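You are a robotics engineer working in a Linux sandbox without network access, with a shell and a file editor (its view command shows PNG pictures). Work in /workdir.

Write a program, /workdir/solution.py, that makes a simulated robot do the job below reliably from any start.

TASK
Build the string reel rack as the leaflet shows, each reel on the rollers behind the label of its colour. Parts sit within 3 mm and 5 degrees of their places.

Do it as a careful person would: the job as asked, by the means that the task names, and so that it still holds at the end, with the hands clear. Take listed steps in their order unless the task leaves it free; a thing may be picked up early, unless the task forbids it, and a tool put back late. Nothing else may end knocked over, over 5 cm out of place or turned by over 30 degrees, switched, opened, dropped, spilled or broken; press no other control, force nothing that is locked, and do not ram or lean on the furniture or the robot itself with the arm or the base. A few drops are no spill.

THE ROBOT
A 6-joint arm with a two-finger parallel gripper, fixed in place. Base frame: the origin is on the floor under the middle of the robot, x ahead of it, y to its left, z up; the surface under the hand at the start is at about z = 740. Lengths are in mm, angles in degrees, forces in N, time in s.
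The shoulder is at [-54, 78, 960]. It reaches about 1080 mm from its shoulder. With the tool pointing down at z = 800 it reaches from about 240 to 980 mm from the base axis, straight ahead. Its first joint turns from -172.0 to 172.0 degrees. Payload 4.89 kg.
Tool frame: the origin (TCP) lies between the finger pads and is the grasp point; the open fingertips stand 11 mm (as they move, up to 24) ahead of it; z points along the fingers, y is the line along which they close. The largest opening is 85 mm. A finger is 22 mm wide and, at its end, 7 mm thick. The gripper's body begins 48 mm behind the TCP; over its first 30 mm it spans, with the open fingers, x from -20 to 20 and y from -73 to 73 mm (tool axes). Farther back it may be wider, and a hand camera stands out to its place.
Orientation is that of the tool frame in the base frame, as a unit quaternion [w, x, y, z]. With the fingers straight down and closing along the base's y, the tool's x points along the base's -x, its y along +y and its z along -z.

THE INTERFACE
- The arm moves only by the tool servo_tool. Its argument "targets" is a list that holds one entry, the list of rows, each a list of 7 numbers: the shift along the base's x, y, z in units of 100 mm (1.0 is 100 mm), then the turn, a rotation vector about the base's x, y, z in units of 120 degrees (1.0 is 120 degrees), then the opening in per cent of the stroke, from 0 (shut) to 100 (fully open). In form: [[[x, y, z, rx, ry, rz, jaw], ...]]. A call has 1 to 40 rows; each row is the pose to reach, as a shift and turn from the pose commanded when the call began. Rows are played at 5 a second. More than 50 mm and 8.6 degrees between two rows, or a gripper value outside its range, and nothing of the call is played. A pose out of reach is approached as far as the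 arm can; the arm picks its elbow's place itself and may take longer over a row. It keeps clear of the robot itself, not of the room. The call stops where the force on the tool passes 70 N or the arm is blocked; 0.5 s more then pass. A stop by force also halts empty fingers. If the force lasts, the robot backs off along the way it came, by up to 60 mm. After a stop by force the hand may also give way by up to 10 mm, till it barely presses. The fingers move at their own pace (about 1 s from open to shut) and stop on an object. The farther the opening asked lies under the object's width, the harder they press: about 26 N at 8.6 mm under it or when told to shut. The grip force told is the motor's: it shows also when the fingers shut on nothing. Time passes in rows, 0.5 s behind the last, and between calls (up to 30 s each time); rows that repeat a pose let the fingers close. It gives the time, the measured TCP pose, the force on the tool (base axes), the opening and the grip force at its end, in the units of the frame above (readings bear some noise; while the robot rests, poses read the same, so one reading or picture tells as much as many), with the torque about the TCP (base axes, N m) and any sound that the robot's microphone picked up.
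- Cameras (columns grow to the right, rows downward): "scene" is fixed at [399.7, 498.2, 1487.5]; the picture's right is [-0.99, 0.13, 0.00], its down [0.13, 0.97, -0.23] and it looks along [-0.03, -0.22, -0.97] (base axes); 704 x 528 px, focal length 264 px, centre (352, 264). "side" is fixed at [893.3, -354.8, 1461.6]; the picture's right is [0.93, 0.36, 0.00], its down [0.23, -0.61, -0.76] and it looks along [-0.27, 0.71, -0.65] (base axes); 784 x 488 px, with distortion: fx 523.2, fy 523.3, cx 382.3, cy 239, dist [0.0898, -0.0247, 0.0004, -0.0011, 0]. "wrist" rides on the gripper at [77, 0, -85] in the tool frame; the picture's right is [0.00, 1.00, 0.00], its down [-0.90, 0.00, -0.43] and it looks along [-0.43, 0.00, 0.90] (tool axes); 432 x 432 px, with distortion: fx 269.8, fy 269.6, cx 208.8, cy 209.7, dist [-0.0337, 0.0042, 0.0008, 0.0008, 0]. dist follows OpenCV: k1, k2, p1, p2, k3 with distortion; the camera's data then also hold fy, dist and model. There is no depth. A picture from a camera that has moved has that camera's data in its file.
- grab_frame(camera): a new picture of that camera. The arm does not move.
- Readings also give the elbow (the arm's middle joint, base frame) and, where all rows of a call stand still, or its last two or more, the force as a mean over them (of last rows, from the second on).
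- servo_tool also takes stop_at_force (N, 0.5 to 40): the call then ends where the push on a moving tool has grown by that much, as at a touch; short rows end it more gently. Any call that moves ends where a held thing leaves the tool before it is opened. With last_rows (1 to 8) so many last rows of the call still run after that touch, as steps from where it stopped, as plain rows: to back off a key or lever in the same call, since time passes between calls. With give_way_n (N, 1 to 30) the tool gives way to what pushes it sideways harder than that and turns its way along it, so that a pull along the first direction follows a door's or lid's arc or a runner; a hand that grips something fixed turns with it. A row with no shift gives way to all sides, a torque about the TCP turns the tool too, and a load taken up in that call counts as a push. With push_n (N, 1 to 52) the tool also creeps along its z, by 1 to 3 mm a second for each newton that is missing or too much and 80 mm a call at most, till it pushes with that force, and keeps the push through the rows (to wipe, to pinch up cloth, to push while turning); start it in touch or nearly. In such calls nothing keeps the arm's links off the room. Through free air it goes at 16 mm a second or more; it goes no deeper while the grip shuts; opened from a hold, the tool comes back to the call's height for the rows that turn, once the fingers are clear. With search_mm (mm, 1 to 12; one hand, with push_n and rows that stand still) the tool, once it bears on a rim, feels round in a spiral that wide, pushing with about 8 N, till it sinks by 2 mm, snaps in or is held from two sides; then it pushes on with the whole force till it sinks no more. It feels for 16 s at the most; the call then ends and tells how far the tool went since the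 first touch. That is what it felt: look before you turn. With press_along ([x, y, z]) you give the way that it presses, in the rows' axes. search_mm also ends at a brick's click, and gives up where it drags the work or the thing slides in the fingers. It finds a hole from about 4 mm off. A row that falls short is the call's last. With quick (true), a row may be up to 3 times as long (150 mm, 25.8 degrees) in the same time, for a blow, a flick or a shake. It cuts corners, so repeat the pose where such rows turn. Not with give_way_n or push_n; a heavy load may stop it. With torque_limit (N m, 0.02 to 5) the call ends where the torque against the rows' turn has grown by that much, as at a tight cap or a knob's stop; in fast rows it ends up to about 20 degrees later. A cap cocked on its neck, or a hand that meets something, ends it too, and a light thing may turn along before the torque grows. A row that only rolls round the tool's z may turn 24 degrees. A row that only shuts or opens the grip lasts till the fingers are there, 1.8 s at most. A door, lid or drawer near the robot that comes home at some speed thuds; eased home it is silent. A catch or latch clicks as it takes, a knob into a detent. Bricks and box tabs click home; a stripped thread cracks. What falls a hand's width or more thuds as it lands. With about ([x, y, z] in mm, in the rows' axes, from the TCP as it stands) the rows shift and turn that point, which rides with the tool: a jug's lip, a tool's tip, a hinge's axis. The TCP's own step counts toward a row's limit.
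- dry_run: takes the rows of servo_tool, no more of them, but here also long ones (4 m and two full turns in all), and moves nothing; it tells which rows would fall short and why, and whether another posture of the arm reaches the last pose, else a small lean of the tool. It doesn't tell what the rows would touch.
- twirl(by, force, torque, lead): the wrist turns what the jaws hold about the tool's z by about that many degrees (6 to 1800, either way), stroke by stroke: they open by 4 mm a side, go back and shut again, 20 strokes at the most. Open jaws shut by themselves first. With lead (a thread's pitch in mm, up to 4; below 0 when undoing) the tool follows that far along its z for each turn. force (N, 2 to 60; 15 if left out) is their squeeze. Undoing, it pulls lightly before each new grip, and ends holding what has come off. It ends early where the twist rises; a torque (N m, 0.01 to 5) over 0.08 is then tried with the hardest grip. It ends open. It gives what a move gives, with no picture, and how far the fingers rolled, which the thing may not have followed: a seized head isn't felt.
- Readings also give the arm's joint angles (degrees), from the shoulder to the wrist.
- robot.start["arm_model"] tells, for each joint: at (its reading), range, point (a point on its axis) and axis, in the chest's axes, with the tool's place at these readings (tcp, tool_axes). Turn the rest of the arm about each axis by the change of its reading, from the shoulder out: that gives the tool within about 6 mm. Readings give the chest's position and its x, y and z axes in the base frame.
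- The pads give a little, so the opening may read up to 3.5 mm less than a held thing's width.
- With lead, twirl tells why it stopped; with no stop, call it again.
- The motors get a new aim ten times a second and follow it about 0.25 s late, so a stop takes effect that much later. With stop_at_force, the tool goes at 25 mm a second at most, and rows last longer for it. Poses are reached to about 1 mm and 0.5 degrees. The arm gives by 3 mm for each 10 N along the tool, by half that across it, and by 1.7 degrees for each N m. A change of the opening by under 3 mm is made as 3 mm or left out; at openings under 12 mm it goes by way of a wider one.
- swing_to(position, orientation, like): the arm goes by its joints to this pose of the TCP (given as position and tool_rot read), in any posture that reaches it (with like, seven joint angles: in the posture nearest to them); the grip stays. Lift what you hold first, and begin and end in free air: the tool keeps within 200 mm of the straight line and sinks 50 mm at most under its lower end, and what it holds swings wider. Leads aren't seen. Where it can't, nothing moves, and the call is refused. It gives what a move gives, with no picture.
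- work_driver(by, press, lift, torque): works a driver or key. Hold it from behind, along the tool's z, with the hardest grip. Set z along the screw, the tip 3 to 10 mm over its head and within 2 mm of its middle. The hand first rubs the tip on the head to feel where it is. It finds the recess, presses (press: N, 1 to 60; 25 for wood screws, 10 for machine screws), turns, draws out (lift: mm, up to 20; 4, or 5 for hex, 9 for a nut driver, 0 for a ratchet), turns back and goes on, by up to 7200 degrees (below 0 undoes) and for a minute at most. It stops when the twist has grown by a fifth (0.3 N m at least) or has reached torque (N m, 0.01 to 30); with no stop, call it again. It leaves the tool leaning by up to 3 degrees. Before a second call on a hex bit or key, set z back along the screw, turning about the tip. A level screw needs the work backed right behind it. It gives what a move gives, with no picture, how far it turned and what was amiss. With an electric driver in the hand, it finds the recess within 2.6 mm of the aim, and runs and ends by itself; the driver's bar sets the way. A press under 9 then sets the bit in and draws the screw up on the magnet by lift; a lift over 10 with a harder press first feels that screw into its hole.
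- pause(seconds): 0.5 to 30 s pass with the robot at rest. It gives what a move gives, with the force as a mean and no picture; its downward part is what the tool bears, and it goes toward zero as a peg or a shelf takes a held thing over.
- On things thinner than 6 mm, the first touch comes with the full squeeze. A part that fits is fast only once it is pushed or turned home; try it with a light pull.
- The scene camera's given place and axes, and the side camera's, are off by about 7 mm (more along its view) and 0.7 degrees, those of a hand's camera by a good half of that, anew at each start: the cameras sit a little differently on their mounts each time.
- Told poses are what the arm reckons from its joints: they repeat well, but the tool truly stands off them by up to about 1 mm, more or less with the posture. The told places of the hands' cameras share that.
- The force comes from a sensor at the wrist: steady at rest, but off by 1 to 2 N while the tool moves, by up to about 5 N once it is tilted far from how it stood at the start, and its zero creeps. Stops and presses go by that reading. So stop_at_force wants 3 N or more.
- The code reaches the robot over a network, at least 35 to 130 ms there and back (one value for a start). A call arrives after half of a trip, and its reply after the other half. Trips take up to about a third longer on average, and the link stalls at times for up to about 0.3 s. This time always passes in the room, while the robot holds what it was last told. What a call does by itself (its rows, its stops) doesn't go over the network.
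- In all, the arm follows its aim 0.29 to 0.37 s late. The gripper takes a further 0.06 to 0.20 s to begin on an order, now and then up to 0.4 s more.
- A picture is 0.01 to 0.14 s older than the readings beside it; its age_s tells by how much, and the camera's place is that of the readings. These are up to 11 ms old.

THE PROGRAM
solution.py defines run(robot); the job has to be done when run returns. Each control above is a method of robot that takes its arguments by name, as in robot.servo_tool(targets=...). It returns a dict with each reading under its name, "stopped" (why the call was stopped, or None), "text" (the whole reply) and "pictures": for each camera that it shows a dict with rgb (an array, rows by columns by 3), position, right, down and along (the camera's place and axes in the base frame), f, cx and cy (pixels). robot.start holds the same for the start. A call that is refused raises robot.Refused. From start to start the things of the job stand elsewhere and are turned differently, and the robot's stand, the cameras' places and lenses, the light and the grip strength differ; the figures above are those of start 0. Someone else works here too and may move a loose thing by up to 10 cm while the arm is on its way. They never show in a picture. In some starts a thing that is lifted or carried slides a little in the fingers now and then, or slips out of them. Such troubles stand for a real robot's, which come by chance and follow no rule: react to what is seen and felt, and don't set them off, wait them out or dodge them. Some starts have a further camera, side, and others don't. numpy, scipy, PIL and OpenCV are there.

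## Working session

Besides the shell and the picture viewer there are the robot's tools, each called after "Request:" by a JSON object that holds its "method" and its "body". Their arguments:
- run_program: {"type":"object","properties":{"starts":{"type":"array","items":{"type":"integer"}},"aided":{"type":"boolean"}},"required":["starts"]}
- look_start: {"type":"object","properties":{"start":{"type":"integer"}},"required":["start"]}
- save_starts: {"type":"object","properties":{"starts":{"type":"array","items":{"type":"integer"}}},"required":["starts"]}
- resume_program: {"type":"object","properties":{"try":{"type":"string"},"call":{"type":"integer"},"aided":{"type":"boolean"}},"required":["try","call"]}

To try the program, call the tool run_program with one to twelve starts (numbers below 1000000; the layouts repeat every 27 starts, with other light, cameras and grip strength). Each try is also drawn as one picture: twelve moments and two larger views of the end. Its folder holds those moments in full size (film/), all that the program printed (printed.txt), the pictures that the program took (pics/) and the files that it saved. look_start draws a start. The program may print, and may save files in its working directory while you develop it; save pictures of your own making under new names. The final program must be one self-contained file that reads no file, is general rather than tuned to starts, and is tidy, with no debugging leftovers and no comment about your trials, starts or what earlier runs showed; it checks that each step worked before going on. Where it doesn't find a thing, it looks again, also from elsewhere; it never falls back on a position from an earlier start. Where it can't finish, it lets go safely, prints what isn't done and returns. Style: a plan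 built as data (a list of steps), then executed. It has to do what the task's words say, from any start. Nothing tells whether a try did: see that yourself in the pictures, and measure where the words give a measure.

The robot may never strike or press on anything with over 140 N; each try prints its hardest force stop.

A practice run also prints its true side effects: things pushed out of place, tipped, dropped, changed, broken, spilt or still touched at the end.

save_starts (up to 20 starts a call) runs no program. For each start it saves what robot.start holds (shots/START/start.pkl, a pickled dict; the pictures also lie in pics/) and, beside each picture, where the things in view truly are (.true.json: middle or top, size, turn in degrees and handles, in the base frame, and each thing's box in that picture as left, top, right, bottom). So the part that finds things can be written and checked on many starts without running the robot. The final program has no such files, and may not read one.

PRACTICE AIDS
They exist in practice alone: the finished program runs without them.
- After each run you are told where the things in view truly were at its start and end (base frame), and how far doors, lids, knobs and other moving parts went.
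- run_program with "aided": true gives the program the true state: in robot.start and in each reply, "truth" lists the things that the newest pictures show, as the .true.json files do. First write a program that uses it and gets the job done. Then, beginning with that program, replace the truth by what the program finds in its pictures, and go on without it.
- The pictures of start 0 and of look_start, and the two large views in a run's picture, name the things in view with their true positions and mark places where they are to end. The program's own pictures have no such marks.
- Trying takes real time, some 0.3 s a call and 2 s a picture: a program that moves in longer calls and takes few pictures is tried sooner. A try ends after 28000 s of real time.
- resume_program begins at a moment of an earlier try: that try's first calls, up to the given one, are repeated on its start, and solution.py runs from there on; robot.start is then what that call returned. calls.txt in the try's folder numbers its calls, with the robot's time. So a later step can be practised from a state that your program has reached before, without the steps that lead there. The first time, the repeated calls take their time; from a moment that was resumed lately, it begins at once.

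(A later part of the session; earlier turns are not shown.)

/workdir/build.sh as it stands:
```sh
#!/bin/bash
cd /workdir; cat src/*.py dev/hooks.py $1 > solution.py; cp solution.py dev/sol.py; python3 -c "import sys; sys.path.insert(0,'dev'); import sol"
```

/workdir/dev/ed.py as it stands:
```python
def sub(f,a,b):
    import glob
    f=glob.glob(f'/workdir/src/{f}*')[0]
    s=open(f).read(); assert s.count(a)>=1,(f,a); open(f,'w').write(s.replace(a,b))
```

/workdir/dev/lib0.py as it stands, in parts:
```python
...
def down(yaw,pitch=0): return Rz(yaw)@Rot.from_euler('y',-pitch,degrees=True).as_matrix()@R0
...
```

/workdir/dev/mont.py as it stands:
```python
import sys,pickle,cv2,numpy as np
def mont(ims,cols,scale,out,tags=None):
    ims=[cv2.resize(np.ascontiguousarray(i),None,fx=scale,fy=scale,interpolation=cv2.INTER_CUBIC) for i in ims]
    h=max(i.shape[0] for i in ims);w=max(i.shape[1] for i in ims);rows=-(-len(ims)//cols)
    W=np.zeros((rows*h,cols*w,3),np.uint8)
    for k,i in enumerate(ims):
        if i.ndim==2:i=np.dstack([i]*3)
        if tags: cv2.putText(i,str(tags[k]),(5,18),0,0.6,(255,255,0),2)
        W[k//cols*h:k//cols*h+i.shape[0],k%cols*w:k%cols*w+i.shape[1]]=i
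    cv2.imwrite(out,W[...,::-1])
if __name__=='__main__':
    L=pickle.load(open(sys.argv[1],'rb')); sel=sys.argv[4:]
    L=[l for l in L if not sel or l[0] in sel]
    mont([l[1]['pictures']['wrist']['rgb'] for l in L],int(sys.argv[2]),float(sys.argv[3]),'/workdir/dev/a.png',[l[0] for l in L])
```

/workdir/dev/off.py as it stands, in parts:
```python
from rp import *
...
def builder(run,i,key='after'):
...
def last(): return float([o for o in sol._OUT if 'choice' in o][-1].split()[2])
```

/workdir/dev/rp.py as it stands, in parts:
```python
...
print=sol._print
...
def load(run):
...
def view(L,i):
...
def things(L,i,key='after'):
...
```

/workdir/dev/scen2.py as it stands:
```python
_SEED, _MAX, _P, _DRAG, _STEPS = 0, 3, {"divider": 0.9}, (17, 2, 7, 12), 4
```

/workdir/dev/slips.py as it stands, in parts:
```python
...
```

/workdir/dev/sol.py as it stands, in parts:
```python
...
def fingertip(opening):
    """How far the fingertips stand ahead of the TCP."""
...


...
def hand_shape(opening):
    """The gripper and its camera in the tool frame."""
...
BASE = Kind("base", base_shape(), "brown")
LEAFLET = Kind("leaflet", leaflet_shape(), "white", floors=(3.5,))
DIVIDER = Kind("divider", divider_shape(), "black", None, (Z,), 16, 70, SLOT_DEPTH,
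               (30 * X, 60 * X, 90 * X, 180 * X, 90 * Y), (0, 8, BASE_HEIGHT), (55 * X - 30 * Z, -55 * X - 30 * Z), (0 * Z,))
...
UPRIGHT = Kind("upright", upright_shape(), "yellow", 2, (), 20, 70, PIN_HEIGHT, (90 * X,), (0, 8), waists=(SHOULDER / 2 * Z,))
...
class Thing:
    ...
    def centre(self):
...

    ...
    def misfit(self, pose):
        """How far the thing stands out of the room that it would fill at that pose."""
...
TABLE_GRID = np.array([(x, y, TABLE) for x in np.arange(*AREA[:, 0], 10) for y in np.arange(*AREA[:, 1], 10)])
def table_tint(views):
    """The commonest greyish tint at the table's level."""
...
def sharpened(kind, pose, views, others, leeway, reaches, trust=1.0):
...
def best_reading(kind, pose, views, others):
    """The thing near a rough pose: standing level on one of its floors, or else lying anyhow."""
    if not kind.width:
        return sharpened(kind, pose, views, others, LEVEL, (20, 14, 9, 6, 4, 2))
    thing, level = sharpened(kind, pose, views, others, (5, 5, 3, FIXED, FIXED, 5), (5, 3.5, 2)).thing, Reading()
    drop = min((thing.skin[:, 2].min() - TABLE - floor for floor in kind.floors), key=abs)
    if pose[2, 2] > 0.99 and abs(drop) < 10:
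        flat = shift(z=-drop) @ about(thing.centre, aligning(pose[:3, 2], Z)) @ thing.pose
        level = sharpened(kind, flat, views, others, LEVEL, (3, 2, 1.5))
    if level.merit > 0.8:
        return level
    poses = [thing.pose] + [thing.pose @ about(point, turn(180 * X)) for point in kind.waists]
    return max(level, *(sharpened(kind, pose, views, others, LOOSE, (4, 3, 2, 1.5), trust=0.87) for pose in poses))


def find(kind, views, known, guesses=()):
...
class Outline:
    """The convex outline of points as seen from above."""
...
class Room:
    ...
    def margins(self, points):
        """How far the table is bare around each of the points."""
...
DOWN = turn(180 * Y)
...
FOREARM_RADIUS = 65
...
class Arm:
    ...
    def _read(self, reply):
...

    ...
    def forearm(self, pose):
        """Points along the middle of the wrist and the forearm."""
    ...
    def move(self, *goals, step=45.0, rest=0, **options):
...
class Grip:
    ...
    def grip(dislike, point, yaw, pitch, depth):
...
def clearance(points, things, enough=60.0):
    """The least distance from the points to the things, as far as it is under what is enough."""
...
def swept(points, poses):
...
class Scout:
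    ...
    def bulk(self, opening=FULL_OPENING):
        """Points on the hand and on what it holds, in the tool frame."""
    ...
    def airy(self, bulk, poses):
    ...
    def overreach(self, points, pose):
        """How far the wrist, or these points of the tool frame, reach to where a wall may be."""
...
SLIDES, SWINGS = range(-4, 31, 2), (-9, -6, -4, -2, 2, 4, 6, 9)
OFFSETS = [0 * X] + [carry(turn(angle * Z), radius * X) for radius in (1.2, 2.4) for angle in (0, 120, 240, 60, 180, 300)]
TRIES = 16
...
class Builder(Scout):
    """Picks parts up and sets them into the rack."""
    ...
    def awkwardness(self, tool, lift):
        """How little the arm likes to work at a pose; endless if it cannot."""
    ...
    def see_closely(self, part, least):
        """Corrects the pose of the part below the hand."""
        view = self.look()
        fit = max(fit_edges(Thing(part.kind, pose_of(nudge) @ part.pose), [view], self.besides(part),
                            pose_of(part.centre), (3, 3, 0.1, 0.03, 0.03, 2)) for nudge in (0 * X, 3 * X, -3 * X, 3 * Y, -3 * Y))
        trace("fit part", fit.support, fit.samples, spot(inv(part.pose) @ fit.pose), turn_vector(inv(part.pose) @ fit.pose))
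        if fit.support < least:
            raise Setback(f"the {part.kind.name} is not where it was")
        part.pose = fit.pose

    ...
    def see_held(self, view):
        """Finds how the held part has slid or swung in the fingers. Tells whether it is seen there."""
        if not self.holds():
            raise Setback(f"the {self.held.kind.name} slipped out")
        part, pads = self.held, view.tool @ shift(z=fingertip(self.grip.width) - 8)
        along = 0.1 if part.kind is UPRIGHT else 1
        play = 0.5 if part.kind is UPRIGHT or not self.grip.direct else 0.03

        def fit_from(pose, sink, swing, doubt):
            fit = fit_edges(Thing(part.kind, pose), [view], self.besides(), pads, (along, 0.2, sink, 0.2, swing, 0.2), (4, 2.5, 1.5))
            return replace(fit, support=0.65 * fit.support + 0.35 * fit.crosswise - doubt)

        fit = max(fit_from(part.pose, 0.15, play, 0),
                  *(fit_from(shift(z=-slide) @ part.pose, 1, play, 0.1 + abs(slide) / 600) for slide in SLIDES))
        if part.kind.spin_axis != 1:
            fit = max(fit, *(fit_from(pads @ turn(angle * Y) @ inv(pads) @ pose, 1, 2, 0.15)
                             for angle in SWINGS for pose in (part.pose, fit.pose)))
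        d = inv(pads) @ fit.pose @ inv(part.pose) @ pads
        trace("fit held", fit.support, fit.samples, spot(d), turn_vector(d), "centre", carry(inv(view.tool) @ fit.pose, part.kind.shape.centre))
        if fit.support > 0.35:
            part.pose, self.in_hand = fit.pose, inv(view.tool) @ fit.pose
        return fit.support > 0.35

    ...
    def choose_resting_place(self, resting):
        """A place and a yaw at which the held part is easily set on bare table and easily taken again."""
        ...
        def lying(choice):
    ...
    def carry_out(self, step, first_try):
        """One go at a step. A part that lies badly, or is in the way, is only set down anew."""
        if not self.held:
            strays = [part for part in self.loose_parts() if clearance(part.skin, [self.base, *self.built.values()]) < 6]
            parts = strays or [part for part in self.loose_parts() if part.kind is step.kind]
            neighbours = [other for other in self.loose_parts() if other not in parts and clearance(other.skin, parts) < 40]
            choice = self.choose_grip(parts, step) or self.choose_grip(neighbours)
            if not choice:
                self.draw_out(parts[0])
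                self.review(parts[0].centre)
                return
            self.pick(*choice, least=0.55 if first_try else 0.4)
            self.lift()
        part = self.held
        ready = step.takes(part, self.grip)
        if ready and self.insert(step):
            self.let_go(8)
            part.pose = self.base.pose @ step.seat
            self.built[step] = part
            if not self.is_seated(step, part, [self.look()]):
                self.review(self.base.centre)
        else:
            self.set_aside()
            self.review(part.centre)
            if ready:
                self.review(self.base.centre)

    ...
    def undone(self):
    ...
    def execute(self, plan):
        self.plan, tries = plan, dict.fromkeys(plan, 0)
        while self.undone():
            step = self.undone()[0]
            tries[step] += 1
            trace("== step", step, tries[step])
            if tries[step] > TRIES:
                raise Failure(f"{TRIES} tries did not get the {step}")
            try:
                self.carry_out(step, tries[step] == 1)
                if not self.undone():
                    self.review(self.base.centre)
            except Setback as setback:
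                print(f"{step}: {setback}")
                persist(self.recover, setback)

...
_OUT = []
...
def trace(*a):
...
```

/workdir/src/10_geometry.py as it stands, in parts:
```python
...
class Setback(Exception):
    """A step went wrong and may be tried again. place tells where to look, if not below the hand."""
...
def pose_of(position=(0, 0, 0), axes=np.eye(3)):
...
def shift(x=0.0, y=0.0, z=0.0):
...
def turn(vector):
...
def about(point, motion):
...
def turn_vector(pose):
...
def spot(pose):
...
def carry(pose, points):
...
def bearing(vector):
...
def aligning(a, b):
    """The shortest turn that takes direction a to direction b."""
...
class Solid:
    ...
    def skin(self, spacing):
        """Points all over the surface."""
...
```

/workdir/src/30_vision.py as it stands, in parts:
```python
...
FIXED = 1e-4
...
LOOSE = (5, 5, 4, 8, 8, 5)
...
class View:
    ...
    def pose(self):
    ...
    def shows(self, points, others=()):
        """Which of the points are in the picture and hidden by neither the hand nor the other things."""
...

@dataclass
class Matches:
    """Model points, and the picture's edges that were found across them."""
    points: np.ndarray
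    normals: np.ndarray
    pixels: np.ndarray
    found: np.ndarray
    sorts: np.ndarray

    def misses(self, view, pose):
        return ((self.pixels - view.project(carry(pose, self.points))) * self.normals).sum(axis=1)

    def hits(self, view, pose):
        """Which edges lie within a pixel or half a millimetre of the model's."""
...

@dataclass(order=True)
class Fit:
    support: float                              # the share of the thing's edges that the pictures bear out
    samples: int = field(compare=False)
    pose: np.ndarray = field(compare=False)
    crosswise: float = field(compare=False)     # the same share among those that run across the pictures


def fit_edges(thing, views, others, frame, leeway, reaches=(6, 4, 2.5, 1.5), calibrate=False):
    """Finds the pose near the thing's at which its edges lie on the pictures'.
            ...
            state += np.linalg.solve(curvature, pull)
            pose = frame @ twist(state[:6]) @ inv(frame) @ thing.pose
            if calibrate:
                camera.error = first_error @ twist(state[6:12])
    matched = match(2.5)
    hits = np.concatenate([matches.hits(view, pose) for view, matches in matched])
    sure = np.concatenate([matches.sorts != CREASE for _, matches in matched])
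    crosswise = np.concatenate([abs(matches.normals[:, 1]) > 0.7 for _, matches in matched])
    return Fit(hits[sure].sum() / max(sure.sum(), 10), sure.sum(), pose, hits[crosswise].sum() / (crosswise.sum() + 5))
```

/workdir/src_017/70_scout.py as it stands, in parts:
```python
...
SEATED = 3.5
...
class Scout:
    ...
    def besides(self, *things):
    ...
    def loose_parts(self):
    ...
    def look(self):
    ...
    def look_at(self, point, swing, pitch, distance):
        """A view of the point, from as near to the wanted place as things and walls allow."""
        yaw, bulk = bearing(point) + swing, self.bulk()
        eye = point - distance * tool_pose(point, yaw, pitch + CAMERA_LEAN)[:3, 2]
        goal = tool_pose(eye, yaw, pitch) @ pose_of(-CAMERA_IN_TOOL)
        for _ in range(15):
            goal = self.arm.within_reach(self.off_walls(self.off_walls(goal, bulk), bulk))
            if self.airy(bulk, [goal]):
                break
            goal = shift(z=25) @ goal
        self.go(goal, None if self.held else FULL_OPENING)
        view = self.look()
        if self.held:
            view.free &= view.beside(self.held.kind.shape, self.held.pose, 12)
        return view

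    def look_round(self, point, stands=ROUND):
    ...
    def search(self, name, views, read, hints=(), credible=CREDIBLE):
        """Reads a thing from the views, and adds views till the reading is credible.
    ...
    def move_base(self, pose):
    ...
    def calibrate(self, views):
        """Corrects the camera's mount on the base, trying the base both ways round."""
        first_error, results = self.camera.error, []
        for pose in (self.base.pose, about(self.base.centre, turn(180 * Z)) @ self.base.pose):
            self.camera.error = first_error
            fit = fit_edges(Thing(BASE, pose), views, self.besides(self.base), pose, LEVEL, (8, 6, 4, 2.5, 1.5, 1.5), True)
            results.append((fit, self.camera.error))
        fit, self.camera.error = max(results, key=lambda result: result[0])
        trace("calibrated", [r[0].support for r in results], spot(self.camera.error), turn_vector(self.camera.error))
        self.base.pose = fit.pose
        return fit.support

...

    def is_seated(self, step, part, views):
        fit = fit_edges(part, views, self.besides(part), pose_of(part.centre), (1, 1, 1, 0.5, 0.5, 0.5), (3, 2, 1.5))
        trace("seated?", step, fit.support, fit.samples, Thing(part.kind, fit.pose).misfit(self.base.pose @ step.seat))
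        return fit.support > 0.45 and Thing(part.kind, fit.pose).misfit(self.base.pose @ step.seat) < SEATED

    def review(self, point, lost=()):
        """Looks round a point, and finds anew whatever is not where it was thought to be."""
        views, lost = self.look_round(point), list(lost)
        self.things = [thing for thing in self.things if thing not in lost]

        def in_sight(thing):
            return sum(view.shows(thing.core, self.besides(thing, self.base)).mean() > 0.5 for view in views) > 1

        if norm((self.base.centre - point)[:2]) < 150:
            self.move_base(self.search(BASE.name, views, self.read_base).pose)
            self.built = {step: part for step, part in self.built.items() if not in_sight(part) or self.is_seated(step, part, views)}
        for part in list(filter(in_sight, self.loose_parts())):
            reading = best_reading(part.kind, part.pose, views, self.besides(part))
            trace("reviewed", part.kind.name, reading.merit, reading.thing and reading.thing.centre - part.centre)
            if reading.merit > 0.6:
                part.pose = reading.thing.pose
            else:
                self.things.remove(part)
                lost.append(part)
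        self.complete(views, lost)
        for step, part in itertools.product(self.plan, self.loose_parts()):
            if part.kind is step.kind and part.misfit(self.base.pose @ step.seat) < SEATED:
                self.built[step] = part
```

```bash
cd /workdir/dev; cat > t.py <<'E'
from ed import sub
sub('30','''@dataclass(order=True)
class Fit:
    support: float                              # the share of the thing's edges that the pictures bear out
    samples: int = field(compare=False)
    pose: np.ndarray = field(compare=False)
    crosswise: float = field(compare=False)     # the same share among those that run across the pictures
''','''@dataclass
class Fit:
    pose: np.ndarray
    samples: int
    support: float      # the share of the thing's edges that the pictures bear out
    merit: float        # the same with more weight on the few edges that run across a part seen from its end

    def __lt__(self, other):
        return self.merit < other.merit

    def doubted(self, doubt):
        return replace(self, merit=self.merit - doubt)
''')
sub('30','''    return Fit(hits[sure].sum() / max(sure.sum(), 10), sure.sum(), pose, hits[crosswise].sum() / (crosswise.sum() + 5))''',
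'''    support = hits[sure].sum() / max(sure.sum(), 10)
    return Fit(pose, sure.sum(), support, 0.65 * support + 0.35 * hits[crosswise].sum() / (crosswise.sum() + 5))''')
sub('70','''key=lambda result: result[0])''','''key=lambda result: result[0].support)''')
s=open('/workdir/src/70_scout.py').read()
a=s.index("    def is_seated"); b=s.index("            reading = best_reading(part.kind, part.pose")
s=s[:a]+'''    def in_sight(self, thing, views):
        return sum(view.shows(thing.core, self.besides(thing, self.base)).mean() > 0.5 for view in views) > 1

    def is_seated(self, step, views):
        """Whether the views show the step's part down in its seat, rather than riding on a rim."""
        part, kind = self.built[step], step.kind
        others, frame = self.besides(part), pose_of(part.centre)
        slope = np.degrees(kind.engage / (2 * kind.shape.radius))
        riding = [Thing(kind, shift(z=kind.engage / 2) @ part.pose @ turn(angle * Y)) for angle in (-slope, 0, slope)]
        fit = max(fit_edges(part, views, others, frame, (1, 1, 1, 0.5, 0.5, 0.5), (3, 2, 1.5)),
                  *(fit_edges(rider, views, others, frame, LOOSE).doubted(0.05) for rider in riding))
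        trace("seated?", step, fit.merit, fit.samples, Thing(kind, fit.pose).misfit(part.pose))
        return fit.merit > 0.45 and Thing(kind, fit.pose).misfit(part.pose) < SEATED

    def faulty_steps(self, views):
        """Finds the base anew, and gives the steps done whose parts are seen not to sit right."""
        self.move_base(self.search(BASE.name, views, self.read_base).pose)
        return [step for step, part in self.built.items() if self.in_sight(part, views) and not self.is_seated(step, views)]

    def review(self, point, lost=()):
        """Looks round a point, and finds anew whatever is not where it was thought to be."""
        views, lost = self.look_round(point), list(lost)
        self.things = [thing for thing in self.things if thing not in lost]
        if norm((self.base.centre - point)[:2]) < 150:
            for step in self.faulty_steps(views):
                del self.built[step]
        for part in [part for part in self.loose_parts() if self.in_sight(part, views)]:
'''+s[b:]
open('/workdir/src/70_scout.py','w').write(s)
sub('80','''        def fit_from(pose, sink, swing, doubt):
            fit = fit_edges(Thing(part.kind, pose), [view], self.besides(), pads, (along, 0.2, sink, 0.2, swing, 0.2), (4, 2.5, 1.5))
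            return replace(fit, support=0.65 * fit.support + 0.35 * fit.crosswise - doubt)

        fit = max(fit_from(part.pose, 0.15, play, 0),
                  *(fit_from(shift(z=-slide) @ part.pose, 1, play, 0.1 + abs(slide) / 600) for slide in SLIDES))
        if part.kind.spin_axis != 1:
            fit = max(fit, *(fit_from(pads @ turn(angle * Y) @ inv(pads) @ pose, 1, 2, 0.15)
''','''        def fit_from(pose, sink, swing):
            leeway = (along, 0.2, sink, 0.2, swing, 0.2)
            return fit_edges(Thing(part.kind, pose), [view], self.besides(), pads, leeway, (4, 2.5, 1.5))

        fit = max(fit_from(part.pose, 0.15, play),
                  *(fit_from(shift(z=-slide) @ part.pose, 1, play).doubted(0.1 + abs(slide) / 600) for slide in SLIDES))
        if part.kind.spin_axis != 1:
            fit = max(fit, *(fit_from(pads @ turn(angle * Y) @ inv(pads) @ pose, 1, 2).doubted(0.15)
''')
sub('80','trace("fit held", fit.support','trace("fit held", fit.merit')
sub('80','fit.support > 0.35','fit.merit > 0.3')
sub('80','self.is_seated(step, part, [self.look()])','self.is_seated(step, [self.look()])')
sub('80','''                if not self.undone():
                    self.review(self.base.centre)
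''','''                last_of_its_kind = all(other.kind is not step.kind for other in self.undone())
                if last_of_its_kind and self.faulty_steps(self.look_round(self.base.centre)):
                    self.review(self.base.centre)
''')
sub('80','''        view = self.look()
        fit = max(fit_edges(Thing(part.kind, pose_of(nudge) @ part.pose), [view], self.besides(part),
                            pose_of(part.centre), (3, 3, 0.1, 0.03, 0.03, 2)) for nudge in (0 * X, 3 * X, -3 * X, 3 * Y, -3 * Y))
        trace("fit part", fit.support,''','''        view = self.look()
        nudges = carry(turn(bearing(view.tool[:3, 0]) * Z), NUDGES)
        fit = max(fit_edges(Thing(part.kind, pose_of(nudge) @ part.pose), [view], self.besides(part), pose_of(part.centre),
                            (3, 3, 0.1, 0.03, 0.03, 2)).doubted(norm(nudge) / 200) for nudge in nudges)
        trace("fit part", fit.merit,''')
sub('80','if fit.support < least:','if fit.merit < least:')
sub('80','least=0.55 if first_try else 0.4','least=0.5 if first_try else 0.35')
sub('80','OFFSETS = [','NUDGES = [3 * Y, -3 * Y] + [x * X for x in (0, -3, 3, -7, 7, -11, 11, -15, 15)]\nOFFSETS = [')
sub('40','''    poses = [thing.pose] + [thing.pose @ about(point, turn(180 * X)) for point in kind.waists]
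    return max(level, *(sharpened(kind, pose, views, others, LOOSE, (4, 3, 2, 1.5), trust=0.87) for pose in poses))
''','''    poses = [thing.pose] + [thing.pose @ about(point, turn(180 * X)) for point in kind.waists]
    loose, *upended = (sharpened(kind, pose, views, others, LOOSE, (4, 3, 2, 1.5), trust=0.87) for pose in poses)
    return max(level, loose, *(reading for reading in upended if reading.merit > 1.08 * loose.merit))
''')
E
python3 t.py; cd ..; ./build.sh; cd dev; cat > cv.py <<'E'
# see_closely on logs
from rp import *
import glob,os,re
from multiprocessing import Pool
cv2.setNumThreads(1)
def one(run):
    L=load(run); rows=[]; calls={v['call']:i for i,v in enumerate(L['views'])}
    tr=open(f'../runs/{run}/trace.txt').read()
    for name,c0,c,sup in re.findall(r"\] grip ([a-z ]+) \[([^\]]*)\][^\n]*\n(?:[^\n]*(?:view|true|TEXT)[^\n]*\n)+\[(\d+)\] fit part ([\d.]+)",tr):
        i=calls[int(c)]; v=view(L,i); ts=things(L,i,'before'); c0=np.array(c0.split(),float)
        part=min(ts,key=lambda t:norm(t.centre-c0)); old=min(things(L,i),key=lambda t:norm(t.centre-c0))
        b=Builder.__new__(Builder); b.things,b.held,b.look=ts,None,lambda:v
        b.see_closely(part,0); m=float(sol._OUT[-1].split()[3]); e=(0,0)
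        tc=[t for t in L['views'][i]['truth'] or [] if name.split()[0] in t['name']]
        if tc and part.kind is not UPRIGHT:
            t=np.array(min(tc,key=lambda t:norm(np.array(t['centre'])-c0))['centre']); e=(norm((t-old.centre)[:2]),norm((t-part.centre)[:2]))
        rows.append((run,i,name.split()[-1],float(sup),m,norm(old.centre-part.centre),*e))
    return rows
if __name__=='__main__':
    runs=[os.path.basename(d) for a in sys.argv[1:] for d in sorted(glob.glob(f'/workdir/runs/{a}*'))]
    with Pool(2) as p: rows=sum(p.map(one,runs,1),[])
    for k in sorted({r[2] for r in rows}):
        a=np.array([r[3:] for r in rows if r[2]==k]); print(k,len(a),np.percentile(a[:,0],(0,3,50)),np.percentile(a[:,1],(0,3,50)),np.minimum(a[:,3:],3).mean(0))
    for r in rows:
        if r[5]>1.5 or r[4]<.52: print(r[:3],np.array(r[3:]))
E
export OMP_NUM_THREADS=1 OPENBLAS_NUM_THREADS=1; time python3 cv.py 013 015 016 017
```

```text
bar 31 [0.05 0.51 0.84] [0.02 0.58 0.84] [0.55 0.48]
divider 332 [0.13 0.53 0.87] [0.1  0.58 0.85] [0.63 0.64]
reel 81 [0.81 0.84 0.92] [0.65 0.75 0.85] [0.47 0.46]
roller 62 [0.11 0.54 0.78] [0.06 0.6  0.74] [0.59 0.54]
upright 62 [0.03 0.66 0.92] [0.04 0.65 0.86] [0. 0.]
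('013_start1', 22, 'divider') [ 0.13  0.1   0.34 88.98 88.66]
('013_start1', 38, 'roller') [ 0.55  0.66 14.   14.22  0.22]
('013_start1', 134, 'bar') [ 0.56  0.75 10.53 10.84  0.32]
('013_start2', 15, 'divider') [ 0.49  0.74 13.15 13.4   0.25]
('013_start2', 31, 'roller') [ 0.11  0.06  8.54 89.98 81.99]
('013_start2', 64, 'upright') [ 0.03  0.04 14.52  0.    0.  ]
('013_start2', 81, 'bar') [ 0.05  0.02  3.03 89.95 89.15]
('013_start7', 36, 'roller') [0.52 0.57 4.22 7.87 3.69]
('017_start11', 63, 'divider') [0.44 0.66 1.97 0.48 2.15]
('017_start20', 69, 'divider') [  0.35   0.26   0.61 116.94 117.28]
('017_start23', 22, 'divider') [0.46 0.4  2.57 1.36 3.89]
('017_start5', 40, 'divider') [0.48 0.49 0.02 0.5  0.49]
real	1m5.137s
user	2m3.094s
sys	0m0.936s
```

```bash
cd /workdir/dev; cat > t.py <<'E'
from rp import *
import re,glob,os
for d in sorted(glob.glob('../runs/017*')):
    run=os.path.basename(d); L=load(run); L['m'].tint=table_tint([view(L,k) for k in range(6)]); out=[]
    for i in range(13,len(L['views'])-3):
        h=[t for t in things(L,i,'before') if t.held]
        if h and h[0].kind is DIVIDER and not any(t.held for k in (1,2,3) for t in things(L,i+k,'before')):
            ts=things(L,i+3,'before'); p=min([t for t in ts if t.kind is DIVIDER],key=lambda t:norm((t.centre-h[0].centre)[:2]))
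            if p.seated or norm((p.centre-h[0].centre)[:2])>5: continue
            vs=[view(L,i+k) for k in (1,2,3)]; o=[t for t in ts if t is not p]
            t=sharpened(DIVIDER,p.pose,vs,o,(5,5,3,FIXED,FIXED,5),(5,3.5,2)).thing
            m=[sharpened(DIVIDER,q,vs,o,LOOSE,(4,3,2,1.5),.87).merit for q in (t.pose,t.pose@turn(180*X))]
            out.append('%s %.2f/%.2f'%('XYZ'[abs(p.pose[2,:3]).argmax()],*m))
    print(run,' '.join(out))
E
python3 t.py
```

```text
017_start0 X 0.78/0.68 X 0.74/0.66
017_start11 X 0.70/0.60 Z 0.79/0.67 X 0.75/0.69 Z 0.81/0.64
017_start12 Z 0.78/0.61 X 0.38/0.39 Z 0.77/0.62 X 0.77/0.76 Z 0.72/0.61
017_start17 X 0.80/0.66 Z 0.74/0.60 X 0.76/0.66 Z 0.75/0.59 X 0.75/0.67 Z 0.76/0.61
017_start18 X 0.76/0.70 Z 0.79/0.63 X 0.74/0.68 Z 0.81/0.67
017_start2 X 0.77/0.71 X 0.73/0.69 X 0.75/0.68 Z 0.79/0.61 X 0.62/0.76 X 0.66/0.75 X 0.76/0.61 Z 0.77/0.58 X 0.76/0.64 Z 0.81/0.61
017_start20 X 0.64/0.61 Z 0.64/0.53 Y 0.70/0.39 X 0.62/0.60 Z 0.66/0.50
017_start22 Y 0.75/0.56 X 0.75/0.65 Z 0.74/0.56 X 0.79/0.77 X 0.66/0.74 Z 0.78/0.61 X 0.37/0.38 Z 0.78/0.66
017_start23 X 0.72/0.70 Z 0.61/0.80 X 0.72/0.69 Z 0.61/0.79 X 0.73/0.64 Z 0.79/0.64 X 0.71/0.68 Z 0.61/0.79 X 0.75/0.66 Z 0.81/0.66
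017_start5 X 0.71/0.66 X 0.68/0.64 Z 0.77/0.62 Z 0.79/0.66
017_start6 X 0.69/0.62 Z 0.78/0.62 X 0.64/0.58 X 0.76/0.71 Z 0.76/0.59 Z 0.67/0.52 Z 0.66/0.52
017_start7 X 0.73/0.65 X 0.73/0.74 Z 0.66/0.54 X 0.73/0.60 Z 0.69/0.59 X 0.66/0.68 Z 0.79/0.63
```

```bash
cd /workdir/runs; grep -B7 -A4 "PRINT.*blocked" 017_start2/trace.txt | cut -c1-200; echo; grep -B9 -A3 "TEXT.*\(70 N\|passed\|too high\)" 017_start5/trace.txt | cut -c1-200 | head -30; cat 017_start5/printed.txt; for s in 7 20 22 0; do grep -B8 "PRINT.*missed" 017_start$s/trace.txt | grep -E " grip |gripped|fit part" | cut -c1-150; done
```

```text
[126]    true black divider [509.0, 750.0, 838.0] -160.0 90 in tool [ 5.1 -0.3 15.3] w 59.9
[127] view 40
[127] fit held 0.74 100 [-1.16  0.26 -0.13] [-0.03 -0.43  0.07] centre [ 4.51  0.24 15.64]
[128]    true black divider [511.0, 751.0, 830.0] -160.0 90 in tool [ 6.4 -0.1 15.4] w 59.9
[129] TEXT ["stopped in row 17: the force on the tool changed by as much as was asked; the commanded pose now lies on the row's line, as far along as the tool got"]
[129]    true black divider [511.0, 751.0, 795.0] -160.0 90 in tool [ 5.9 -0.2 15.9] w 59.9
[132] TEXT ['the wrist leant on something, up to 50 N', 'hardest press of base, trunk or arm so far: 43 N', 'stops so far: 1', 'stopped in row 8: the arm was blocked; the commanded pose is now the mea
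[132] PRINT divider into slot 2: stopped in row 8: the arm was blocked
[133] TEXT ['the wrist leant on something, up to 38 N', 'hardest press of base, trunk or arm so far: 43 N', 'stops so far: 1']
[134] TEXT ['hardest press of base, trunk or arm so far: 43 N', 'stops so far: 1']
[135] TEXT ['hardest press of base, trunk or arm so far: 43 N', 'stops so far: 1']
[136] view 41

[147] fit held 0.78 91 [-0.69  0.39  1.27] [ 0.17 -1.18 -0.3 ] centre [-17.11   0.45  26.36]
[147] choice 0.42
[148]    true black divider [658.0, 344.0, 861.0] -59.0 1 in tool [-16.3  -0.1  25.3] w 16.0
[149] view 49
[149] fit held 0.68 92 [-0.68  0.03 -0.04] [ 0.01  0.   -0.04] centre [-17.8    0.49  26.32]
[149] fit base 0.96 331 [0.11 0.03 0.01] [-0.   -0.    0.04]
[151]    true black divider [657.0, 345.0, 786.0] -58.0 7 in tool [-17.1   0.7  54. ] w 16.0
[152]    true black divider [658.0, 348.0, 786.0] -58.0 7 in tool [-16.5   3.5  55.4] w 3.4
[152] settle [[3.04, 0.87], [2.96, 1.01]]
[153] TEXT ['stops so far: 1, the hardest at 80 N', 'stopped in row 5: the force on the tool passed its limit at 80 N (the readings are from after the stop); the commanded pose is now the measured one
[153]    true black divider [659.0, 345.0, 780.0] -58.0 0 in tool [-14.7   4.6  58.2] w 0.0
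[153] PRINT divider into slot 2: stopped in row 5: the force on the tool passed its limit at 80 N (the readings are from after the stop)
[154] TEXT ['stops so far: 1, the hardest at 80 N']
divider into slot 1: staged drop 0/22
divider into slot 1: staged drop 18/28
divider into slot 1: stopped in row 2: the held thing left the tool
divider into slot 2: staged drop 10/19
divider into slot 2: stopped in row 5: the force on the tool passed its limit at 80 N (the readings are from after the stop)
The rack is built.
real 1407 cpu 146
[218] grip divider [335.7  294.72 768.18] [ -5.5  -14.68  -3.89] lean 43.93 84 [-1.  0.  0.]
[220] fit part 0.72 148 [-0.79  0.14 -0.26] [0.01 0.66 0.3 ]
[223] gripped 49.2 [ 8.7 12.8 21. ] [-2.96 -5.07  5.82]
[231] grip divider [334.74 293.62 768.1 ] [  5.53 -15.06  -2.84] lean 46.68 84 [ 1. -0.  0.]
[233] fit part 0.58 150 [ 1.36 -0.06  0.05] [0.   0.12 0.04]
[236] gripped 49.2 [ 7.2 12.3 21.6] [-3.91  5.15  7.06]
[263] grip divider [496.72 501.81 768.99] [-1.3  17.83  4.38] lean 30.92 84 [-1.  0.  0.]
[265] fit part 0.78 128 [-0.55  0.29 -0.65] [-0.01 -0.26 -0.11]
[268] gripped 15.8 [ 2.6  4.1 19. ] [-3.29  2.62  9.  ]
[182] grip divider [485.07 336.7  767.97] [29.24 11.42  4.59] lean 36.13 84 [0. 1. 0.]
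[184] fit part 0.95 146 [ 0.85 -0.04  0.09] [-0.   -0.04 -0.02]
[187] gripped 44.9 [-4.8 -4.5 20.5] [-2.81 -0.02  6.77]
[98] grip divider [551.57 459.41 767.97] [ 18.04 -11.86  -9.67] lean 0.53 74 [-0. -1.  0.]
[100] fit part 0.56 123 [ 0.   -0.14  0.14] [0.   0.03 0.03]
[103] gripped 16.1 [ 1.7 -0.3  1.6] [-0.12  0.49 -0.09]
```

```bash
cd /workdir/dev; grep -E "^\[(11[6-9]|12[0-6])\]" ../runs/017_start2/trace.txt | grep -E "choice|set aside| grip "; cat > t.py <<'E'
from off import *
b,L=builder('017_start2',40)
for k in range(125,136):
    n,kw,r=L['calls'][k]
    if 'position' not in r: continue
    b.arm._read(r); p=b.arm.pose; f=b.arm.forearm(p)
    print(k+1,spot(p),p[:3,2],'over',round(b.overreach(hand_shape(74).skin,p)),'wrist',f[0],f[1],f[3],[ (t.kind.name,round(clearance(f,[t],200)-65)) for t in b.things if clearance(f,[t],200)<150])
print([t for t in L['start']['truth'] if 'leaflet' in t['name']]); print([ (t.centre,turn_vector(t.pose)) for t in b.things if t.kind is LEAFLET])
print([l for l in open('../runs/017_start2/calls.txt') if l.split()[0].strip(':.') in ('131','132')])
E
python3 t.py; ls ../runs/017_start2/film
```

```text
[117] choice 22.63
[117] grip divider [465.12 488.4  756.57] [ 3.5  17.26  0.07] lean 36.92 74 [1. 0. 0.]
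[125] choice 10.92
[125] set aside [510. 750. 740.] 200
126 [494.7 744.5 843.1] [ 0.75  0.27 -0.6 ] over 12 wrist [313.18 678.24 988.78] [277.21 618.72 916.89] [391.94 549.39 916.89] []
128 [495.9 745.4 834.2] [ 0.75  0.27 -0.6 ] over 12 wrist [314.49 679.22 980.05] [278.45 619.69 908.21] [393.11 550.27 908.21] [('divider', 80)]
129 [495.8 745.3 799.8] [ 0.75  0.27 -0.6 ] over 12 wrist [314.28 679.04 945.48] [278.28 619.57 873.57] [392.96 550.15 873.57] [('divider', 53), ('divider', 46)]
130 [495.9 745.3 799.8] [ 0.75  0.27 -0.6 ] over 12 wrist [314.38 679.04 945.48] [278.38 619.58 873.57] [393.04 550.15 873.57] [('divider', 53), ('divider', 46)]
131 [495.8 745.4 869.7] [ 0.75  0.27 -0.6 ] over 12 wrist [ 314.28  679.14 1015.38] [278.28 619.66 943.47] [392.96 550.26 943.47] []
132 [470.7 710.9 965.9] [ 0.76  0.03 -0.65] over 49 wrist [ 285.96  703.8  1122.05] [ 245.37  628.25 1070.59] [ 363.45  564.8  1070.59] []
133 [476.5 705.1 965.2] [ 0.76  0.02 -0.65] over 42 wrist [ 291.74  699.55 1121.39] [ 250.43  624.44 1069.85] [ 367.88  559.84 1069.85] []
134 [ 476.7  704.6 1034.7] [ 0.76  0.02 -0.65] over 41 wrist [ 292.23  698.85 1191.22] [ 250.84  623.79 1139.68] [ 368.22  559.06 1139.68] []
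135 [478.1 702.1 965.2] [-0.05  0.07 -1.  ] over -51 wrist [ 489.65  684.3  1206.26] [ 423.16  609.62 1203.93] [ 523.28  520.48 1203.93] []
[]
[(array([768.06, 386.86, 874.15]), array([  0. ,   0. , -40.1]))]
['131 345.2 s servo_tool\n', '132 347.3 s servo_tool\n']
00_0s.png
01_37s.png
02_91s.png
03_122s.png
04_167s.png
05_241s.png
06_317s.png
07_397s.png
08_499s.png
09_622s.png
10_774s.png
11_913s.png
```

View /workdir/runs/017_start2/film.png

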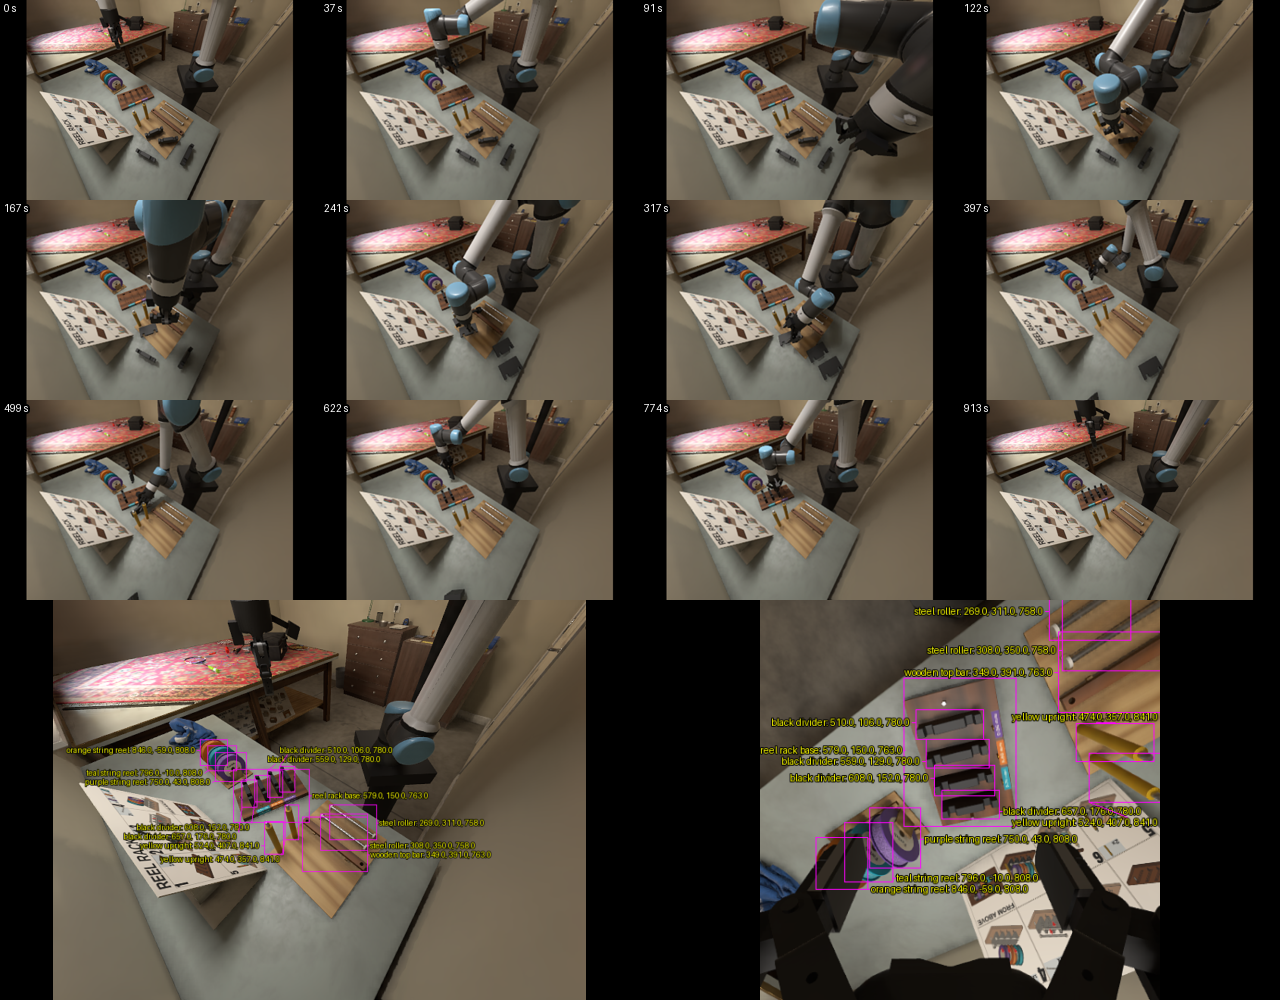

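```bash
cd /workdir/dev; cat > t.py <<'E'
from ed import sub
sub('40','''        self.sides = ConvexHull(np.vstack(points)[:, :2]).equations

    def excess(self, points):
        """How far the points reach beyond it."""
        return (points[:, :2] @ self.sides[:, :2].T + self.sides[:, 2]).max()

    def inward(self, point):
        """The way in from the side that is nearest to the point."""
        return -np.append(self.sides[np.argmax(self.sides @ (*point[:2], 1)), :2], 0)
''','''        sides = ConvexHull(np.vstack(points)[:, :2]).equations
        self.outward, self.offsets = sides * (1, 1, 0), sides[:, 2]

    def excess(self, points):
        """How far the points reach beyond each of its sides."""
        return (points @ self.outward.T).max(axis=0) + self.offsets
''')
sub('40','''        self.top = np.vstack([TABLE_GRID[margins > 15], *(thing.skin for thing in things)])
        self.free = Outline(self.top, 150 * np.array([X, Y, -X, -Y]))
''','''        self.top = np.vstack([TABLE_GRID[margins > 15], *(thing.skin for thing in things)])
        self.free = Outline(self.top, 150 * np.array([X, Y, -X, -Y]))

    @functools.cached_property
    def table(self):
        return Outline(self.top)

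    def from_edge(self, points):
        """How far the points keep from the table's edge."""
        return -self.table.excess(points).max()
''')
sub('70','''        """How far the wrist, or these points of the tool frame, reach to where a wall may be."""
        return max(self.room.free.excess(carry(pose, points)), self.room.free.excess(self.arm.forearm(pose)[:4]) + FOREARM_RADIUS)

    def off_walls(self, pose, bulk, allowed=10.0):
        return pose_of(max(self.overreach(bulk, pose) - allowed, 0) * self.room.free.inward(spot(pose))) @ pose
''','''        """How far the wrist, or these points of the tool frame, reach to where a wall may be, side by side."""
        free = self.room.free
        return np.maximum(free.excess(carry(pose, points)), free.excess(self.arm.forearm(pose)[:4]) + FOREARM_RADIUS)

    def off_walls(self, pose, bulk, allowed=10.0):
        for _ in range(8):
            excess = self.overreach(bulk, pose) - allowed
            if excess.max() < 1:
                break
            pose = pose_of(-excess.max() * self.room.free.outward[excess.argmax()]) @ pose
        return pose
''')
sub('70','''            if self.airy(bulk, across):
                break
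        if self.room:
            allowed = max(self.overreach(bulk, up[-1]), self.overreach(bulk, down[0]), 10)
            across = [self.off_walls(pose, bulk, allowed) for pose in across]
''','''            if self.room:
                allowed = max(*self.overreach(bulk, up[-1]), *self.overreach(bulk, down[0]), 10)
                across = [self.off_walls(pose, bulk, allowed) for pose in across]
            if self.airy(bulk, across):
                break
''')
sub('70','self.off_walls(self.off_walls(goal, bulk), bulk)','self.off_walls(goal, bulk)')
sub('80','excess = self.overreach(points, tool)\n','excess = self.overreach(points, tool).max()\n')
sub('80','''        if isinstance(setback, Bump) and self.overreach(self.bulk(), arm.aim) > 20:
            arm.move(pose_of(10 * self.room.free.inward(spot(arm.aim))) @ arm.aim, step=5)
''','''        excess = self.overreach(self.bulk(), arm.aim).max()
        if isinstance(setback, Bump) and excess > 20:
            arm.move(self.off_walls(arm.aim, self.bulk(), excess - 10), step=5)
''')
sub('80','''        arm, hand, others, table = self.arm, hand_shape(0).skin, self.besides(part), Outline(self.room.top)
''','''        arm, hand, others, from_edge = self.arm, hand_shape(0).skin, self.besides(part), self.room.from_edge
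''')
sub('80','table.excess(part.core + way) > max(table.excess(part.core), -15)','from_edge(part.core + way) < min(from_edge(part.core), 15)')
sub('80','max(table.excess(part.core + way) + 80, 0) / 2','max(80 - from_edge(part.core + way), 0) / 2')
sub('80','''            margin = self.room.margins(lying(choice).core).min()
            return self.awkwardness(resting(*choice), 70) + max(90 - margin, 0) / 8 if margin > 20 else np.inf
''','''            core = lying(choice).core
            margin, risk = self.room.margins(core).min(), max(180 - self.room.from_edge(core), 0) / 8
            return self.awkwardness(resting(*choice), 70) + max(90 - margin, 0) / 8 + risk if margin > 20 else np.inf
''')
sub('80','''        tool, hand = part.pose @ grip.tool, hand_shape(grip.opening).skin
''','''        tool, open_hand = part.pose @ grip.tool, hand_shape(grip.opening).skin
        shut_hand = hand_shape(grip.width).skin
        hand = np.vstack([open_hand, shut_hand[shut_hand[:, 2] > fingertip(grip.opening) + 1] - Z])
''')
sub('80','clearance(swept(hand, [shift(z=z) @ tool for z in (0, 10, 20)])','clearance(swept(open_hand, [shift(z=z) @ tool for z in (0, 10, 20)])')
sub('50','''        self.jaw = self.jaw if jaw is None else jaw
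''','''        gripped = self.opening if jaw is None and self.jaw == 0 else 0
        self.jaw = self.jaw if jaw is None else jaw
''')
sub('50','''            if "as much as was asked" in stop:
''','''            if self.opening < gripped - 7:
                raise Setback("the part slipped out of the fingers")
            if "as much as was asked" in stop:
''')
E
python3 t.py; cd ..; ./build.sh; cd dev; cat > t.py <<'E'
from off import *
import re,glob,os,time
for d in sorted(glob.glob('../runs/017*')):
    run=os.path.basename(d); tr=open(d+'/trace.txt').read(); out=[]
    for c,p in re.findall(r"\[(\d+)\] set aside \[([^\]]*)\]",tr)[:2]:
        L=load(run); i=max(k for k,v in enumerate(L['views']) if v['call']<=int(c))
        b,L=builder(run,i); h=b.held=[t for t in b.things if t.held][0]; b.arm.pose=b.arm.aim=L['views'][i]['tool']; b.in_hand=inv(b.arm.pose)@h.pose
        g=re.findall(r"\] grip .* (\[[^\]]*\]|None)\n",tr[:tr.index(f'[{c}] set aside')])[-1]; up=Z if g=='None' else np.array(g[1:-1].split(),float)
        b.grip=Grip(None,round(L['views'][i]['opening']),0,up)
        def resting(place,yaw):
            tool=turn(yaw*Z)@aligning((DOWN@b.in_hand)[:3,:3]@up,Z)@DOWN; l=Thing(h.kind,tool@b.in_hand)
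            return pose_of(place-(*l.centre[:2],l.skin[:,2].min()))@tool
        t=time.time(); ch=b.choose_resting_place(resting); p=np.array(p.split(),float)
        out.append(f"{p[:2]} {b.room.from_edge(p[None]):.0f} -> {ch[0][:2]} {b.room.from_edge(ch[0][None]):.0f} m{b.room.margins(ch[0][None])[0]:.0f} cost {last():.0f} {time.time()-t:.0f}s")
    print(run,' | '.join(out))
E
python3 t.py
```

```text
017_start0 [630. 150.] 57 -> [600. 210.] 78 m58 cost 23 2s | [630. 150.] 57 -> [720.  90.] 78 m71 cost 23 1s
017_start11 [600. 150.] 85 -> [600. 180.] 106 m63 cost 19 2s | [570. 150.] 64 -> [600. 180.] 106 m63 cost 18 3s
017_start12 [660.  30.] 42 -> [780. 300.] 294 m85 cost 12 1s | [630.  60.] 42 -> [780. 270.] 297 m63 cost 11 1s
017_start17 [600. 360.] 305 -> [600. 360.] 305 m64 cost 9 1s | [660. 300.] 294 -> [660. 300.] 294 m78 cost 8 1s
017_start18 [630.  90.] 64 -> [630. 120.] 85 m64 cost 21 3s | [660.  60.] 64 -> [750. 390.] 275 m54 cost 17 2s
017_start2 [510. 750.] 120 -> [510. 270.] 205 m58 cost 15 4s | [630. -60.] 57 -> [570. 330.] 290 m64 cost 15 3s
017_start20 [210. 630.] 62 -> [510. 330.] 99 m57 cost 25 5s | [240. 660.] 64 -> [630. 450.] 269 m57 cost 17 2s
017_start22 [570. 720.] 148 -> [540. 720.] 170 m103 cost 20 3s | [570. 780.] 106 -> [570. 600.] 222 m81 cost 11 2s
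017_start23 [600.  60.] 71 -> [900. 120.] 190 m50 cost 19 2s | [600.  30.] 49 -> [900. 120.] 190 m50 cost 18 1s
017_start5 [660. 120.] 57 -> [480. 390.] 120 m57 cost 20 3s | [570. 210.] 57 -> [480. 390.] 120 m57 cost 20 2s
017_start6 [690.  30.] 64 -> [600. 360.] 233 m45 cost 17 2s | [750. -30.] 64 -> [540. 750.] 156 m71 cost 23 2s
017_start7 [510. 750.] 116 -> [810. 180.] 253 m81 cost 15 7s | [660. -90.] 57 -> [630. 390.] 269 m73 cost 20 6s
```

```bash
cd /workdir/runs; cat 0*/printed.txt | grep -E "left the tool|slipped|slid" | sed -E 's/ (into|onto|behind)[^:]*:/:/; s/in row [0-9]+//' | sort | uniq -c; cd ../dev; python3 slips.py 010 012 013 015 | grep -E "[a-z][0-9]|OUT" | cut -c1-110 | awk 'NF>8' | grep -E "(ro|re|up|ba)-?[0-9]"
```

```text
      5 SETBACK stopped : the held thing left the tool; the commanded pose is now the measured one
      2 SETBACK the arm was stopped on its way: stopped : the held thing left the tool; the commanded pose is now the measured one
     14 divider: stopped : the held thing left the tool
      5 divider: stopped : the held thing left the tool; the commanded pose is now the measured one
      1 divider: the divider slid too far in the fingers
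012_start11 di di di di4 ro ba-2 ro re6 re re up up ba
012_start6 di di!OUT di6 di!OUT di di di di di di ro ro re re14 re6 up up ba2
013_start10 di di!OUT di di-3 di di di di up di ro ro re re re up up28 ba
013_start12 di!OUT di di!OUT di di di di3 di di ro ro re4 re2 re4 up3..... up..... ba..
013_start13 di.... di7 di di2 ro ro ro re re-4 re up up ba
013_start2 di di di di di ro ro-5 ro re re re up up up ba ba
013_start5 di di4 di di ro ro ro re re4 re up up ba up..............
015_start1015 di di di di ro ro-2 re re re up up ba
015_start1019 di2 di3 di di2 ro-2 ro re re re up up ba
015_start1020 di di12 di.. di ro ro re re6 re up up ba4
015_start1021 di!OUT di3 di di!OUT di di ro ro.. re5 re re2 up up ba
015_start1022 di di di di6 ro ro re re re6 up up ba
015_start1024 di di2 di di6......... ro ro re re6 re up up ba-2
```

```bash
cd /workdir; echo '_SEED, _MAX, _P, _DRAG, _STEPS = 0, 3, {"divider": 0.9}, (), 12' > dev/scen2.py; ./build.sh "dev/scen2.py dev/stage2.py"
```

```text
(no output)
```

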